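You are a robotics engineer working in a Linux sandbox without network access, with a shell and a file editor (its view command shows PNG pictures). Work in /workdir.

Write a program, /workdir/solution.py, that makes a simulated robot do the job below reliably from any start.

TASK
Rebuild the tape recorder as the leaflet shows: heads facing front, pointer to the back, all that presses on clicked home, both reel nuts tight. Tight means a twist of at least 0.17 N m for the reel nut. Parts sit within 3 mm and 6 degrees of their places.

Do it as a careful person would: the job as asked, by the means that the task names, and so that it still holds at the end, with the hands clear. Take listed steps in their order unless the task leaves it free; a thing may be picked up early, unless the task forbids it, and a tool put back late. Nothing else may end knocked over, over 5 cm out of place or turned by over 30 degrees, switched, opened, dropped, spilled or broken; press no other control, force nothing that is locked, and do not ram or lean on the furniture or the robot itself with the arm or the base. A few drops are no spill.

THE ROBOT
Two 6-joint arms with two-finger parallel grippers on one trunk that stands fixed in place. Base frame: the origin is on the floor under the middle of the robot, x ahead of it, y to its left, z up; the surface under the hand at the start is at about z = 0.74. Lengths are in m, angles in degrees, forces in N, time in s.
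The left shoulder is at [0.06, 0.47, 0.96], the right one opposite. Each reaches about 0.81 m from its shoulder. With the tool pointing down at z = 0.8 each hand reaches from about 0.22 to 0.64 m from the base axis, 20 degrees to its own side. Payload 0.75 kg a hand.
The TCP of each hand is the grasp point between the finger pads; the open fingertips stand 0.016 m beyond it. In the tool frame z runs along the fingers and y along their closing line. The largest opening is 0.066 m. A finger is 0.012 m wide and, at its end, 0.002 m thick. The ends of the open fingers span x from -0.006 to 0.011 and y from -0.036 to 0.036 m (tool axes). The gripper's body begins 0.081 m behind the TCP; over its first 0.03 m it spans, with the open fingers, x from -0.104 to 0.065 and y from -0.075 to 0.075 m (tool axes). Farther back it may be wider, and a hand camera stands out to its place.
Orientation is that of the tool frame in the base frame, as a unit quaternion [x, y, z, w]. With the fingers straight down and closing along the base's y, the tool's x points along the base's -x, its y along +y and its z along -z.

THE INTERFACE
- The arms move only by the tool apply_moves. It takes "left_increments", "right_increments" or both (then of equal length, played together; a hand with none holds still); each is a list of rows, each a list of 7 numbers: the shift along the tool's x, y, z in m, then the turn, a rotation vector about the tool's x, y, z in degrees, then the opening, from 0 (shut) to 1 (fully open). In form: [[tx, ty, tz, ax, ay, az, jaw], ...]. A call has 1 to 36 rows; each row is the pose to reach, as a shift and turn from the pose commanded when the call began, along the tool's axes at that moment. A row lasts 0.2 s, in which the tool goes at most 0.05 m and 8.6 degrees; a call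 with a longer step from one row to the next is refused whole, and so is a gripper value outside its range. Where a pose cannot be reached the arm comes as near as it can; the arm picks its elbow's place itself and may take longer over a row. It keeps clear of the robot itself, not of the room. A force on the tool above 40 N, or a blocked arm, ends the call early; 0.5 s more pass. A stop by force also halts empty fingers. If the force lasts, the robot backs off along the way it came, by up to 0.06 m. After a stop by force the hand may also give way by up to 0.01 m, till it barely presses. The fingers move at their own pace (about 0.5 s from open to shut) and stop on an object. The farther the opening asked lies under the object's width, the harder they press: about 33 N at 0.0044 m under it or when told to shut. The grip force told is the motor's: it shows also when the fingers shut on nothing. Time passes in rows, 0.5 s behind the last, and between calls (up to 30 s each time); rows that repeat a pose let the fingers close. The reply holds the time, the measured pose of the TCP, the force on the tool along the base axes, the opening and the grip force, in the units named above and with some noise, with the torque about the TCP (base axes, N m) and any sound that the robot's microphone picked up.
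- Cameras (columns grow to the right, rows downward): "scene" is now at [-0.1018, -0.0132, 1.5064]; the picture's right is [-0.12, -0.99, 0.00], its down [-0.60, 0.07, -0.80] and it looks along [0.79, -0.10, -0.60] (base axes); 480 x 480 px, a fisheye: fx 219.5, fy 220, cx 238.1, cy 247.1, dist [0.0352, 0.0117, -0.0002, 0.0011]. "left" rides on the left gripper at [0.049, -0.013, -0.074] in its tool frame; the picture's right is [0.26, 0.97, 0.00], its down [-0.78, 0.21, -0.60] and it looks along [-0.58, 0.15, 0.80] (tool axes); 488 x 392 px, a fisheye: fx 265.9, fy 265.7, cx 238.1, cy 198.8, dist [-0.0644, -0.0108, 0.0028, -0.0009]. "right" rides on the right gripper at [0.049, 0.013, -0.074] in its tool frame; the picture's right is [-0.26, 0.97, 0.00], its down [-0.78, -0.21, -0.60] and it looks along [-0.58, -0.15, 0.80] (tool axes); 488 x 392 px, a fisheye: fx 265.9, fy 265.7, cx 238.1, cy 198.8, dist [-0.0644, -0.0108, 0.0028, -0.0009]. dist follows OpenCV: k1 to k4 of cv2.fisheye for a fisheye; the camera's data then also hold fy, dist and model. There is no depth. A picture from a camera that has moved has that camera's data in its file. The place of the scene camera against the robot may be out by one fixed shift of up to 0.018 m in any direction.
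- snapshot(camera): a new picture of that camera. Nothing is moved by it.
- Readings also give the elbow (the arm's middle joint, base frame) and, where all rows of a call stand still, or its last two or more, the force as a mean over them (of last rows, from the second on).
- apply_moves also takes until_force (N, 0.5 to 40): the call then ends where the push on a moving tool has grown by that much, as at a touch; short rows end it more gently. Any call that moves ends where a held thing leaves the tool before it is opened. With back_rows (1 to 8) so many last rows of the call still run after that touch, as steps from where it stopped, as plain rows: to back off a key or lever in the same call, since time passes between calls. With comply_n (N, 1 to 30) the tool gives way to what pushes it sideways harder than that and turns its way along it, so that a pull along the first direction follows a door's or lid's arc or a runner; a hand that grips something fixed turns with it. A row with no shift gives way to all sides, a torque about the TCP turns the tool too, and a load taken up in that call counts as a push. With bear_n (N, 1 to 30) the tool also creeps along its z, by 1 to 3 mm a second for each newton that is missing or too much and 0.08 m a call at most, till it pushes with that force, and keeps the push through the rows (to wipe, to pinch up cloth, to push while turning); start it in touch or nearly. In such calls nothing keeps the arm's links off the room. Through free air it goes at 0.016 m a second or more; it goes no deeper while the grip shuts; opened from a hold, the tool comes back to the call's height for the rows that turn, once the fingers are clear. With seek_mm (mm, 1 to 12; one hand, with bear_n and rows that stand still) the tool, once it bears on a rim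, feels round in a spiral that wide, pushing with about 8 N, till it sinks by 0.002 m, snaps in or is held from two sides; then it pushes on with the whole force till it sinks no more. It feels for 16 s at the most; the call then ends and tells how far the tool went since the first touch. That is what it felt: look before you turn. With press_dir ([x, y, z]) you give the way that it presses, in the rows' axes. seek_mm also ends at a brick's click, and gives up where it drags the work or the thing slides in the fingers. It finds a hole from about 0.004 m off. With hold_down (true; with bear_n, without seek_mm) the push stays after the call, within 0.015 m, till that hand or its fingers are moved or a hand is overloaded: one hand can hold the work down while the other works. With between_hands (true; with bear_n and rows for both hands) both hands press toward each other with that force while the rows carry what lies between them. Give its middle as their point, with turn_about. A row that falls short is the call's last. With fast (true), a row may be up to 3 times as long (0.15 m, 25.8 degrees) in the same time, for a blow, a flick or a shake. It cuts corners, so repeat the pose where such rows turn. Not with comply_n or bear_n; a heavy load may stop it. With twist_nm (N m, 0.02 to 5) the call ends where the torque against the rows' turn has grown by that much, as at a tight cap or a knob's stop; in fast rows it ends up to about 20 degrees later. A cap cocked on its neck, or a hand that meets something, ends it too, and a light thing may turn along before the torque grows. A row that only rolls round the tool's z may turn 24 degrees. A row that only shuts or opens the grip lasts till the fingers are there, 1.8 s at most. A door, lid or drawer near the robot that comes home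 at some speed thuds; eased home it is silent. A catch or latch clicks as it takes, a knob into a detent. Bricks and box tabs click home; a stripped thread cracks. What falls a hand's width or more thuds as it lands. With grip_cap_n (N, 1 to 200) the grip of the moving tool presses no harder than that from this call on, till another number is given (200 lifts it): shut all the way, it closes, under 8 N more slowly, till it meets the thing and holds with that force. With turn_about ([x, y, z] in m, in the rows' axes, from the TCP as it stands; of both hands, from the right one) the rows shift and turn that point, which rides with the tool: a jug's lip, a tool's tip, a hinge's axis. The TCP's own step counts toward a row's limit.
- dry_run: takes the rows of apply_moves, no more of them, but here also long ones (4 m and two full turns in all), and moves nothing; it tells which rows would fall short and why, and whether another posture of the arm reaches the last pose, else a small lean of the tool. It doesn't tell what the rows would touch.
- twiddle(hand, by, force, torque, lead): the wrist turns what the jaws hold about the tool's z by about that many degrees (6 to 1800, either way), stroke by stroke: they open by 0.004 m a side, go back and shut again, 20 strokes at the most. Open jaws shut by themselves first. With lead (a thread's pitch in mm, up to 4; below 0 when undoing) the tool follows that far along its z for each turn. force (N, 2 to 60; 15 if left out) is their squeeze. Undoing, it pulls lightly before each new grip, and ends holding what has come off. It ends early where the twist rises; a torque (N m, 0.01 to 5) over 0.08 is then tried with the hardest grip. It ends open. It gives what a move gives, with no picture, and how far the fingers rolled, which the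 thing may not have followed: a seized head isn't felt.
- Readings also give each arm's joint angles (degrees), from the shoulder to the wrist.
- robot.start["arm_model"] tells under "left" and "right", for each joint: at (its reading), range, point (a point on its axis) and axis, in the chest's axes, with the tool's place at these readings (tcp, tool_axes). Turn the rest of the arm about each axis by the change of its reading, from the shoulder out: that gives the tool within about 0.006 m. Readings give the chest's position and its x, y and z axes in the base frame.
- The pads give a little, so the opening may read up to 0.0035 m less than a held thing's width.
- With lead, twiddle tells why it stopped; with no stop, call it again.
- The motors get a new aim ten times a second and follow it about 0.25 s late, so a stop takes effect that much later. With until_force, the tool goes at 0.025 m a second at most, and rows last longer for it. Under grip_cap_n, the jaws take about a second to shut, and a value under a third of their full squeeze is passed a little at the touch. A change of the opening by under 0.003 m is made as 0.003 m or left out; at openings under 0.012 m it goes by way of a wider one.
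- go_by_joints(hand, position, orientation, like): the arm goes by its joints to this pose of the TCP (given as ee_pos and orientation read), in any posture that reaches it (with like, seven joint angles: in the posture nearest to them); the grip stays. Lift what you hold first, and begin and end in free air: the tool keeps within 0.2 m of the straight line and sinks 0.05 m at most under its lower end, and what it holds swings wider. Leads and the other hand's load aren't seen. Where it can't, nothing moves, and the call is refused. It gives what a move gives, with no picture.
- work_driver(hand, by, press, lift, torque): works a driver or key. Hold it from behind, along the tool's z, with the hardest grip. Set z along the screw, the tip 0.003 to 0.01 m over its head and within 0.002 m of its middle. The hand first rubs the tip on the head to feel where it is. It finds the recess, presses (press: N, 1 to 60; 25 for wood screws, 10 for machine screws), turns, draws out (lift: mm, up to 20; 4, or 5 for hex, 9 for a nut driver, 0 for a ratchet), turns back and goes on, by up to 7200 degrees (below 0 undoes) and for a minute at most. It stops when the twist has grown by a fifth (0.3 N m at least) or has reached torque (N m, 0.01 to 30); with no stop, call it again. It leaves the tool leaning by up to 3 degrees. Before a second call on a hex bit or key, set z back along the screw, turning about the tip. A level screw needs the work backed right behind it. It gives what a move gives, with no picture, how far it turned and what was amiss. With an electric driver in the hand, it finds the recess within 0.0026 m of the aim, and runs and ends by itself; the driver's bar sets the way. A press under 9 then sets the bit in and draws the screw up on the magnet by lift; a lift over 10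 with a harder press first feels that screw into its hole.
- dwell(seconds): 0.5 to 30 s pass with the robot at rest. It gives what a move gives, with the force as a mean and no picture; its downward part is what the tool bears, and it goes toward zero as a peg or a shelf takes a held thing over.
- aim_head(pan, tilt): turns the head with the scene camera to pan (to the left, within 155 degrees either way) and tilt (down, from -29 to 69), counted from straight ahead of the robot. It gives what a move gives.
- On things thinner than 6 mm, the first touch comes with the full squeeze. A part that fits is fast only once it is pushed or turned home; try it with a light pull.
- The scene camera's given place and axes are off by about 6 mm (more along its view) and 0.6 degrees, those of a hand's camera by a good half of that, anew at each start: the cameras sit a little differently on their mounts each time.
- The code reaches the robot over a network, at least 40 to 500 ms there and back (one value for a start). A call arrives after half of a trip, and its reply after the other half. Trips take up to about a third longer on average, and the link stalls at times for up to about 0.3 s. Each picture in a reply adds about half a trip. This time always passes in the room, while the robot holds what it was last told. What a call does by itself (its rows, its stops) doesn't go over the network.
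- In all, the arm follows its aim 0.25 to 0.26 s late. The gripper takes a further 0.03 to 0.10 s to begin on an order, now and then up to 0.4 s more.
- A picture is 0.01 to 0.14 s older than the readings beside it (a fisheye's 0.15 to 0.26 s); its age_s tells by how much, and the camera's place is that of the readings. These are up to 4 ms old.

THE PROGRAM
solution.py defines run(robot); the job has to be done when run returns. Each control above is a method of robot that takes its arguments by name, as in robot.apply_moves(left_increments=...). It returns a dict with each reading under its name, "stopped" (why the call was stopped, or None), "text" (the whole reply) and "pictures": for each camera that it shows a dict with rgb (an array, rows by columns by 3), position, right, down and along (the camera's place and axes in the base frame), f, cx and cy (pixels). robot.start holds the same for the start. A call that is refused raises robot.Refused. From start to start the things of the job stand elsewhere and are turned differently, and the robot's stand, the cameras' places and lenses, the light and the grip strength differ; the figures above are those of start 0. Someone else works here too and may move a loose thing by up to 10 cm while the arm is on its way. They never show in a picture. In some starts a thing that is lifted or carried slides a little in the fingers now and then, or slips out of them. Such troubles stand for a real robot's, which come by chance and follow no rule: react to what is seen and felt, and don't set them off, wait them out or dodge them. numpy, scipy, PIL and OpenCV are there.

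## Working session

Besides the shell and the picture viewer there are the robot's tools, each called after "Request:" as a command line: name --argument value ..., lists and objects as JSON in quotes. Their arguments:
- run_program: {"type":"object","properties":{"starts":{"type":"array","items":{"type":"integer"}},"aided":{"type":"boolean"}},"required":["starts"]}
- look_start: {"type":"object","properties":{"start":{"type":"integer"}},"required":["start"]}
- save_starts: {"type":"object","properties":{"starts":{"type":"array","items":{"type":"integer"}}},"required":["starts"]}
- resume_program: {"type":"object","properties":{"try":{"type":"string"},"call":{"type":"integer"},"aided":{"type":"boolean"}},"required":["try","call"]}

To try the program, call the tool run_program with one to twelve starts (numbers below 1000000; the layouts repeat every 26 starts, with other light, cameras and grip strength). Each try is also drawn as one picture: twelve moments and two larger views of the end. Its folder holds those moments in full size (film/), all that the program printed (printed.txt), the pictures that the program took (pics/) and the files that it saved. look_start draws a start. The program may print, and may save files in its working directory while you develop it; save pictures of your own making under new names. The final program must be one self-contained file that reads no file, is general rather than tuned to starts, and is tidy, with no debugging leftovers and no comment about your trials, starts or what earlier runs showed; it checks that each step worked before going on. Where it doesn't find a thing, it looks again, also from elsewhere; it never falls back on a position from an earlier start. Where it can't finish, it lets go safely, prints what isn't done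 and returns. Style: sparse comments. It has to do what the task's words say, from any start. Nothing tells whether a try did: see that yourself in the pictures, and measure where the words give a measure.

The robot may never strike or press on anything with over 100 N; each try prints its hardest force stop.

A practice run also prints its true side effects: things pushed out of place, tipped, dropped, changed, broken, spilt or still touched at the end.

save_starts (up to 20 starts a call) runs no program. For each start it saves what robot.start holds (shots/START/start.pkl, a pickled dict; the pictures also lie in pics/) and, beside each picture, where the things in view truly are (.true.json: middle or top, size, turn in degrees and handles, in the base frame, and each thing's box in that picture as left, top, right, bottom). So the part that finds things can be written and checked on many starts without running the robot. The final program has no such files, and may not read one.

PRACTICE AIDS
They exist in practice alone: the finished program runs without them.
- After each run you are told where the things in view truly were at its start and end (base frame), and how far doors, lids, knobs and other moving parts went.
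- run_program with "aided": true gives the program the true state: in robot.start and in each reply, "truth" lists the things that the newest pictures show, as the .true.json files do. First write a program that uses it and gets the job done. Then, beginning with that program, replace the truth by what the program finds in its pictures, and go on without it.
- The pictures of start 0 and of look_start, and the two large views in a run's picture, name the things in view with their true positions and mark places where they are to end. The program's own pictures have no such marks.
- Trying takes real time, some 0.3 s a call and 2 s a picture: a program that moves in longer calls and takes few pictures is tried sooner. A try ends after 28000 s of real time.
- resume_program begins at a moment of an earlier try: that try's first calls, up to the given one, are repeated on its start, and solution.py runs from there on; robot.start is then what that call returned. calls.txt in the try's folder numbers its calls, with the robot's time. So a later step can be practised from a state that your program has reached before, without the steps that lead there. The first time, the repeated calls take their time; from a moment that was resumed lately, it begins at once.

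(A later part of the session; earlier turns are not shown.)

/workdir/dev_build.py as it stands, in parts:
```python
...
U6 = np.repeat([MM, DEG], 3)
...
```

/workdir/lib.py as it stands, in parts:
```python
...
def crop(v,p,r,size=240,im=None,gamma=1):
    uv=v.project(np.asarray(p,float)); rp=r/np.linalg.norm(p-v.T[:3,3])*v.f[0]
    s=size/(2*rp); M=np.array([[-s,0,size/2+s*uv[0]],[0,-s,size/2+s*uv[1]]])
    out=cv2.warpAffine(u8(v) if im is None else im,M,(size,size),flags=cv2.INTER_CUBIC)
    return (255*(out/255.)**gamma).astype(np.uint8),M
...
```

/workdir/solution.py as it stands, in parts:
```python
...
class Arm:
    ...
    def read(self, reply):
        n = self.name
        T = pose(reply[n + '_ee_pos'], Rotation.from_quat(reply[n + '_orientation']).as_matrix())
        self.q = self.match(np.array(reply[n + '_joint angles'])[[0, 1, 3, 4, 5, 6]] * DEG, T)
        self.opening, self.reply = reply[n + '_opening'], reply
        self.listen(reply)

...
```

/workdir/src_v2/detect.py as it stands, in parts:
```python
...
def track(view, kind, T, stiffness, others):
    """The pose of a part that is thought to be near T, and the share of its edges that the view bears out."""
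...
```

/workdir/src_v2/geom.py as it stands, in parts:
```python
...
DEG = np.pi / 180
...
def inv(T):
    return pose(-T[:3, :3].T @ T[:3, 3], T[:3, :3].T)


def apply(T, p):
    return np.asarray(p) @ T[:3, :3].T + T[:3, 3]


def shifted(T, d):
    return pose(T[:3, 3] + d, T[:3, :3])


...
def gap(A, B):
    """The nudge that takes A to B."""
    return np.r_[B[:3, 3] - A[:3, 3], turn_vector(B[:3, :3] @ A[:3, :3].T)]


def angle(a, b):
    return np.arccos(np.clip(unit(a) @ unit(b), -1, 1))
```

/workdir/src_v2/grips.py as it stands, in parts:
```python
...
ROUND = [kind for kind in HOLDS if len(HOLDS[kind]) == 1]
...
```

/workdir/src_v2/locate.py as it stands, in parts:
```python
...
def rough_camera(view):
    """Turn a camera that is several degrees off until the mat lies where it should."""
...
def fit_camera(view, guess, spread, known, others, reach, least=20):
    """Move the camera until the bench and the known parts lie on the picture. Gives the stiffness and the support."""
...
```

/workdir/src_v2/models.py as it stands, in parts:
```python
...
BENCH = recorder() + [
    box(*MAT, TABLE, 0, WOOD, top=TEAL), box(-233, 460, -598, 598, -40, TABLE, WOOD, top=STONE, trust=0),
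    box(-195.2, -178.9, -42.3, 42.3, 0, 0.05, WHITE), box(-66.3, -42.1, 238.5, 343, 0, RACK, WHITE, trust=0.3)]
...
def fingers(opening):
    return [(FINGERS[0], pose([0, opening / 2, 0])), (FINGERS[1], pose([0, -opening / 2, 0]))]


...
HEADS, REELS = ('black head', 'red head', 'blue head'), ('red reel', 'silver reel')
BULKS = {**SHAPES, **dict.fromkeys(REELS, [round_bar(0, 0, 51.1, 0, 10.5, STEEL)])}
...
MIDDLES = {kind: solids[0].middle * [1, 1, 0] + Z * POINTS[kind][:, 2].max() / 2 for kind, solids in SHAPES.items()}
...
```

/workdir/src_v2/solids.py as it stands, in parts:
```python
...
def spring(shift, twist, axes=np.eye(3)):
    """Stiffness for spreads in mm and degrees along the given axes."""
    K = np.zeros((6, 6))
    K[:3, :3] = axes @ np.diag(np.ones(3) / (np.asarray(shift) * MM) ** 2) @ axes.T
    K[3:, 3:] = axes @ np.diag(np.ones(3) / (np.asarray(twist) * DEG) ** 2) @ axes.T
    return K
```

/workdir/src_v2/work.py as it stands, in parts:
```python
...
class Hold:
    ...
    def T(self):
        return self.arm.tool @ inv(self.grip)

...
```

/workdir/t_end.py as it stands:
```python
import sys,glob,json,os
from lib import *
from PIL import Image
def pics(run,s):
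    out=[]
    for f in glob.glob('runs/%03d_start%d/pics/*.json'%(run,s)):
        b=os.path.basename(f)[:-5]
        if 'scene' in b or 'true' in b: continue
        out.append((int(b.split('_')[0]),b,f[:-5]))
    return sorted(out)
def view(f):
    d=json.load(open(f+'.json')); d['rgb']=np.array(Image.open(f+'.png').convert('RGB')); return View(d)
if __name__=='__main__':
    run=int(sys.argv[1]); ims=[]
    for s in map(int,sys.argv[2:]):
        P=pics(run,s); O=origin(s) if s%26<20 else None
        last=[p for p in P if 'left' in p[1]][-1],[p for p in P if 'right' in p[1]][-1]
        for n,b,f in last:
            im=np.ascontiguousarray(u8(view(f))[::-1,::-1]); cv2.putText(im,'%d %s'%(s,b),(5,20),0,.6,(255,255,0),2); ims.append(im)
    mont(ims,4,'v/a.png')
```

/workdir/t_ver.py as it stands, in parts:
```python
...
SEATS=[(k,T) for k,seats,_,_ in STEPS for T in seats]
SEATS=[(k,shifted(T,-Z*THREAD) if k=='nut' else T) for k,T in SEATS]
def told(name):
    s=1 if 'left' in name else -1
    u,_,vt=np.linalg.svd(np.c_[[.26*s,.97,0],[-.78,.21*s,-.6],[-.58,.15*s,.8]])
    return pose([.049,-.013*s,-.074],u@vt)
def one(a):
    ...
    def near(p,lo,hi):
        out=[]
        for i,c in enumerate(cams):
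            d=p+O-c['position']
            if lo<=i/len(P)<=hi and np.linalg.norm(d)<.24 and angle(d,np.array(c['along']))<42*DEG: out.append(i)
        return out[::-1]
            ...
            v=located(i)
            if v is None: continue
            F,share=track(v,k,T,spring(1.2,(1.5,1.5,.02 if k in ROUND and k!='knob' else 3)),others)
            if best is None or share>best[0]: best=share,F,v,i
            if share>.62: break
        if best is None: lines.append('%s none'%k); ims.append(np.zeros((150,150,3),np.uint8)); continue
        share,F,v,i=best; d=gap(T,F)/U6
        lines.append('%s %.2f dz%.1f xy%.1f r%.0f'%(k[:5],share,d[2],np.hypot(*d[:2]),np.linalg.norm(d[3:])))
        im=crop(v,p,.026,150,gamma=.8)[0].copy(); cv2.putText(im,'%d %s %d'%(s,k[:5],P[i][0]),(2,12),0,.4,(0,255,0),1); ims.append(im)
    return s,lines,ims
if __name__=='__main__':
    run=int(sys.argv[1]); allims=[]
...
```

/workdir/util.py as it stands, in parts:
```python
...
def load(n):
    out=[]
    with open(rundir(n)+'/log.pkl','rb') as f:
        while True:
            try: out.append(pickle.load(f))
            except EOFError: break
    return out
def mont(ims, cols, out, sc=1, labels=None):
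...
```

View /workdir/v/ver_0.png

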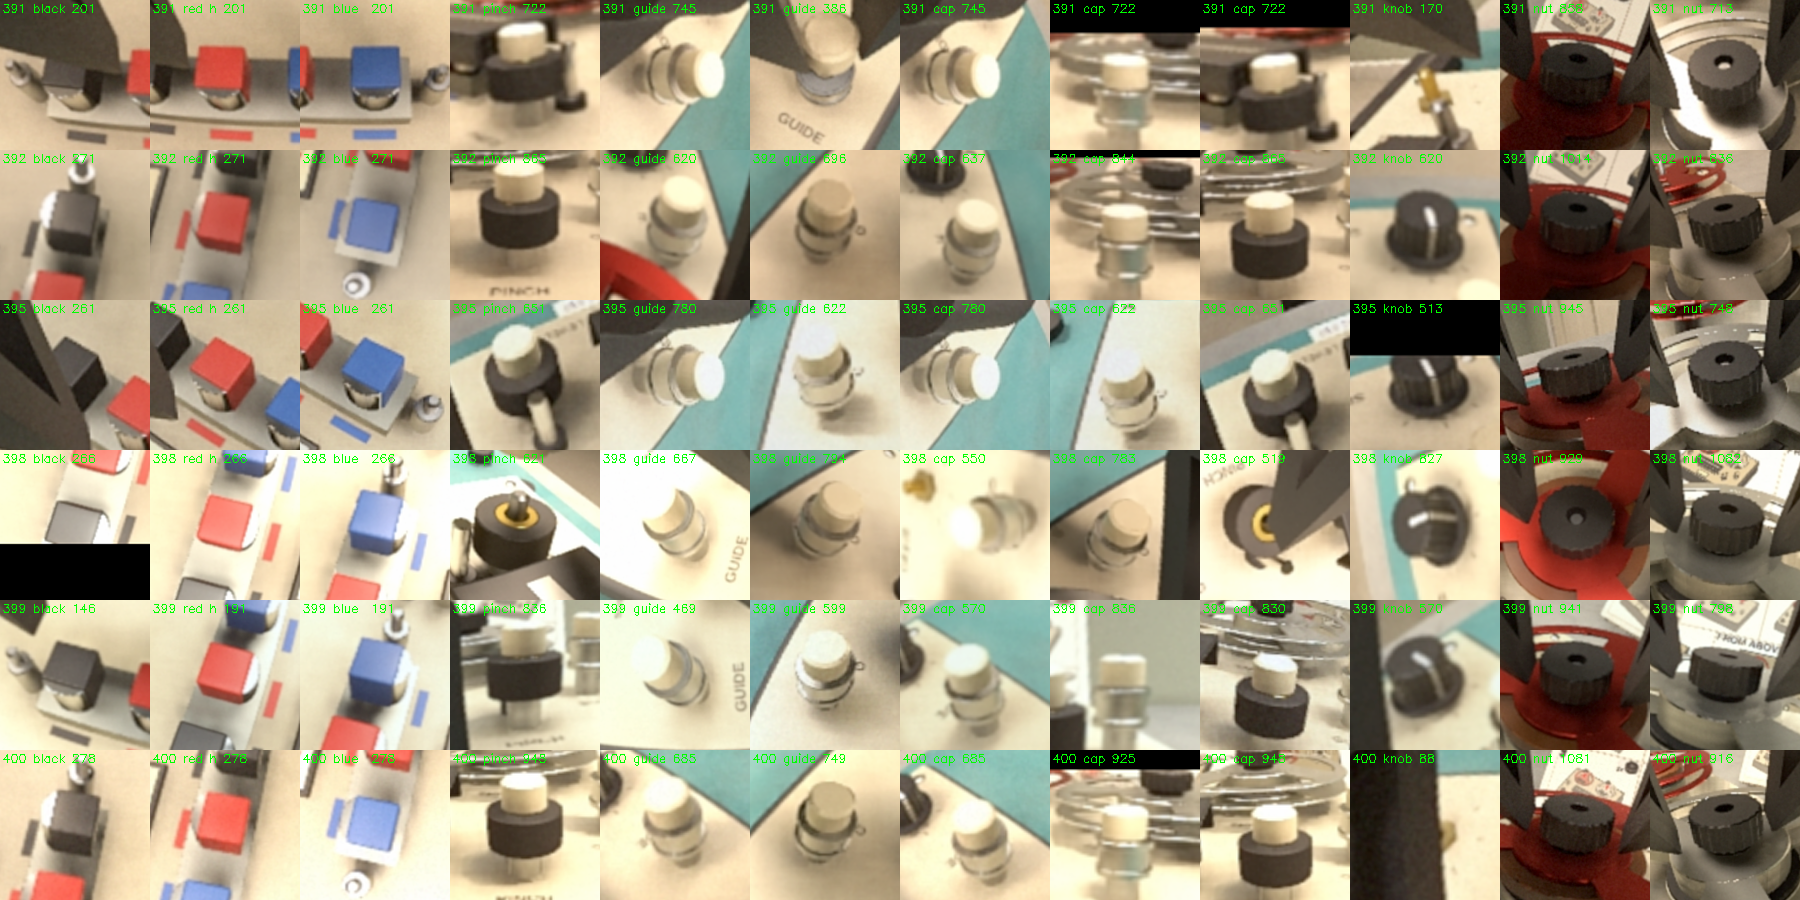

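View /workdir/v/ver_1.png

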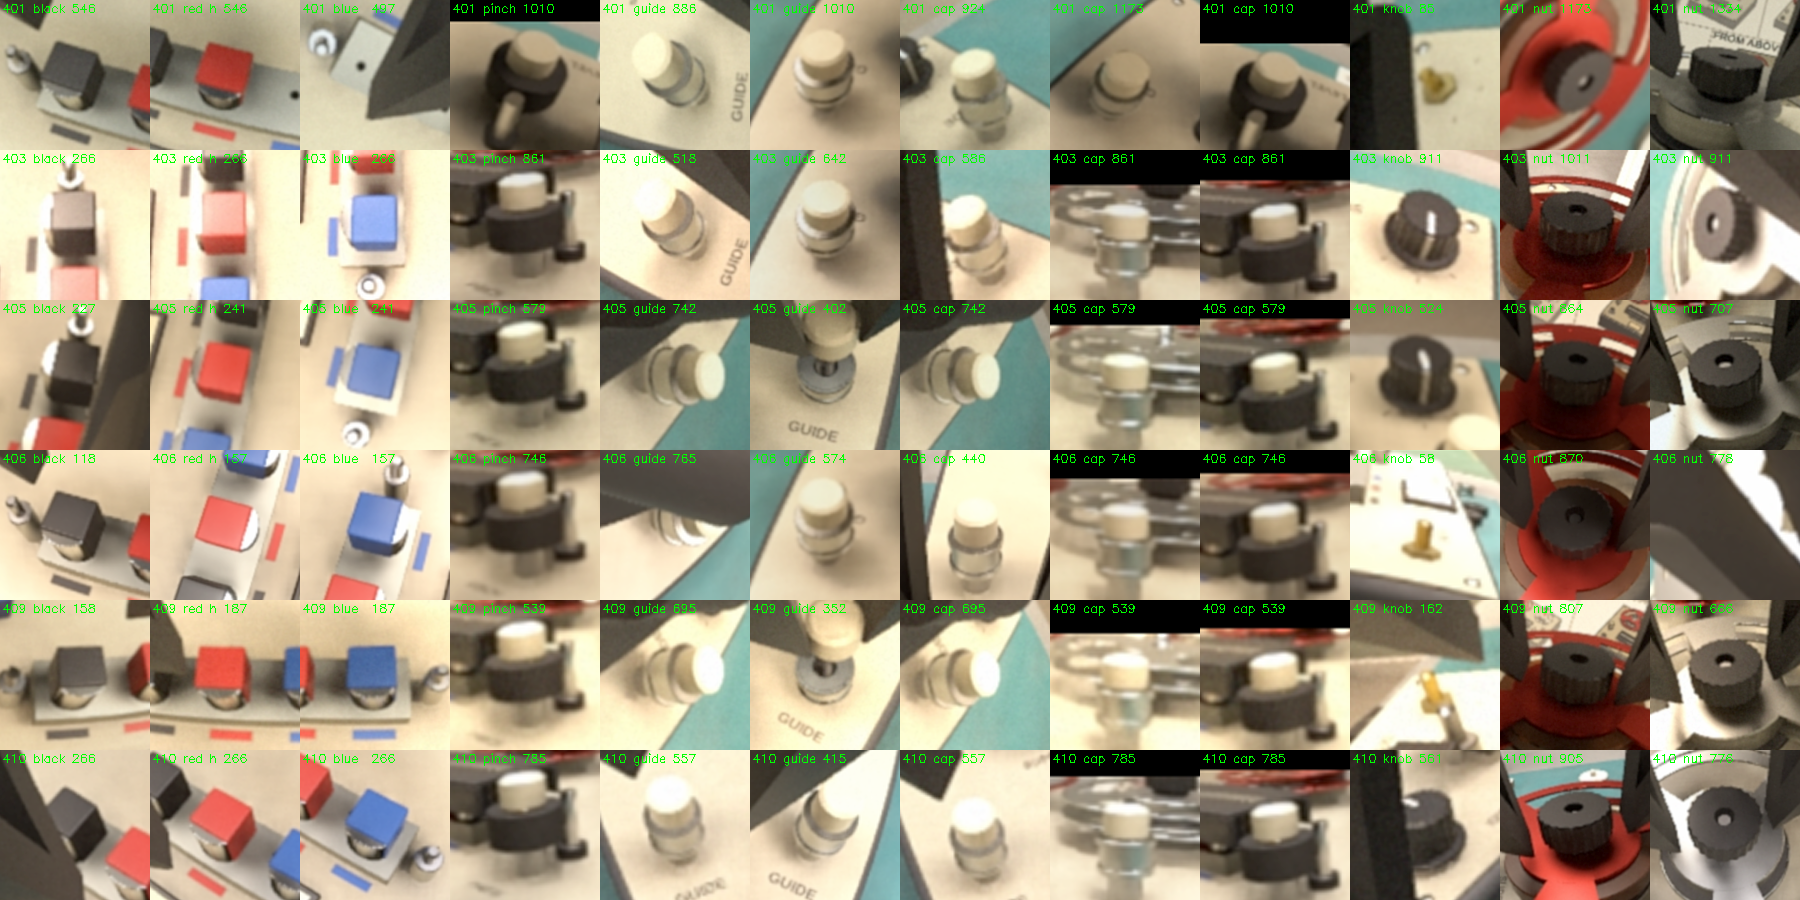

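```bash
cd /workdir && cat > t_36.py <<'EOF'
import sys
from t_ver import *
def go(a):
    s,x,y,j,lo,hi=a; O=np.array([x,y,.7513]); P=pics(25,s); k,T=SEATS[j]; p=apply(T,MIDDLES[k]); ims=[]; out=[]
    others=[(BENCH,np.eye(4))]+[(BULKS[b],B) for b,B in SEATS if B is not T and (k not in HEADS or b in HEADS)]
    for i,(n,b,f) in enumerate(P):
        c=json.load(open(f+'.json')); d=p+O-c['position']
        if not(lo<=n<=hi and np.linalg.norm(d)<.3 and angle(d,np.array(c['along']))<50*DEG): continue
        v=view(f); v.T=shifted(v.T,-O); g=v.T.copy(); v.riders=[(q,inv(told(b))@B) for q,B in fingers(.05)]
        rough_camera(v); _,sup=fit_camera(v,g,np.linalg.inv(spring(12,4)),[],[],30)
        if sup<.5: continue
        F,share=track(v,k,T,spring(1.2,(1.5,1.5,.02 if k in ROUND else 3)),others); e=gap(T,F)/U6
        out.append('%d sup%.2f sh%.2f dz%.1f xy%.1f r%.0f'%(n,sup,share,e[2],np.hypot(*e[:2]),np.linalg.norm(e[3:])))
        im=crop(v,p,.026,150,gamma=.8)[0].copy(); cv2.putText(im,'%d %s %d'%(s,k[:5],n),(2,12),0,.4,(0,255,0),1); ims.append(im)
    pick=np.unique(np.linspace(0,len(ims)-1,10).astype(int)) if ims else []
    return s,k,[out[i] for i in pick],[ims[i] for i in pick]+[np.zeros((150,150,3),np.uint8)]*(10-len(pick))
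if __name__=='__main__':
    print([k for k,T in SEATS]); A=[]
    with Pool(2) as Q:
        for s,k,out,ims in Q.imap(go,[(401,.5265,.075,2,546,800),(398,.4765,.125,9,622,1100),(392,.5265,.025,9,620,1100)]):
            print(s,k,' | '.join(out)); A+=ims
    mont(A,10,'v/a.png')
EOF
timeout 550 python -u t_36.py
```

```text
['black head', 'red head', 'blue head', 'cover', 'pinch roller', 'guide roller', 'guide roller', 'cap', 'cap', 'cap', 'knob', 'platform', 'platform', 'red reel', 'silver reel', 'nut', 'nut']
401 blue head 546 sup0.80 sh0.21 dz-0.3 xy3.4 r2 | 577 sup0.72 sh0.18 dz2.7 xy3.2 r1 | 594 sup0.59 sh0.00 dz0.0 xy0.0 r0 | 596 sup0.53 sh0.50 dz2.1 xy5.4 r3 | 631 sup0.72 sh0.75 dz0.1 xy0.6 r3 | 640 sup0.75 sh0.00 dz0.0 xy0.0 r0 | 697 sup0.55 sh0.22 dz0.1 xy2.8 r1 | 725 sup0.66 sh0.00 dz0.0 xy0.0 r0 | 751 sup0.69 sh0.00 dz0.0 xy0.0 r0 | 773 sup0.55 sh0.23 dz-2.1 xy8.7 r2
398 cap 667 sup0.58 sh0.38 dz0.0 xy0.1 r0 | 685 sup0.68 sh0.46 dz0.9 xy0.2 r0 | 937 sup0.54 sh0.00 dz0.0 xy0.0 r0 | 940 sup0.84 sh0.00 dz0.0 xy0.0 r0
392 cap 637 sup0.55 sh0.00 dz0.0 xy0.0 r0 | 672 sup0.63 sh0.00 dz0.0 xy0.0 r0 | 696 sup0.58 sh0.82 dz0.7 xy0.8 r0 | 856 sup0.65 sh0.17 dz2.2 xy0.6 r1 | 867 sup0.69 sh0.00 dz0.0 xy0.0 r0 | 870 sup0.65 sh0.00 dz0.0 xy0.0 r0 | 880 sup0.57 sh0.00 dz0.0 xy0.0 r0
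```

View /workdir/v/a.png

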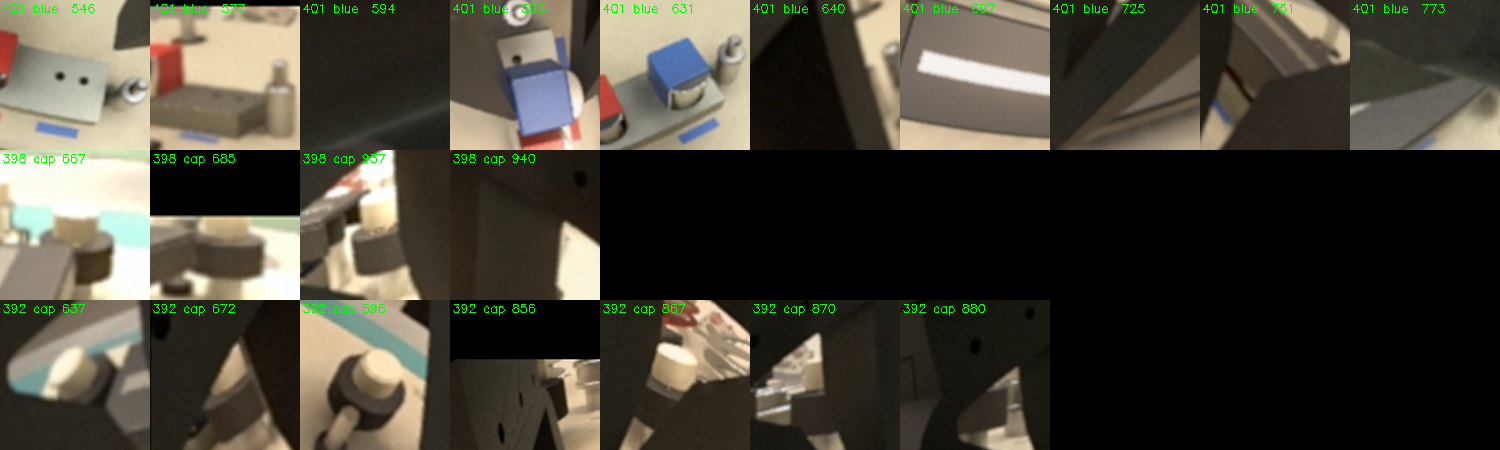

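```bash
cd /workdir && cmp solution.py final_v2.py && echo same && python3 -c "import ast;ast.parse(open('solution.py').read());print('parses')" && wc -l solution.py && grep -nE "open\(|pickle|truth|imwrite|\.save\(|np\.load" solution.py | head
```

```text
same
parses
2330 solution.py
```

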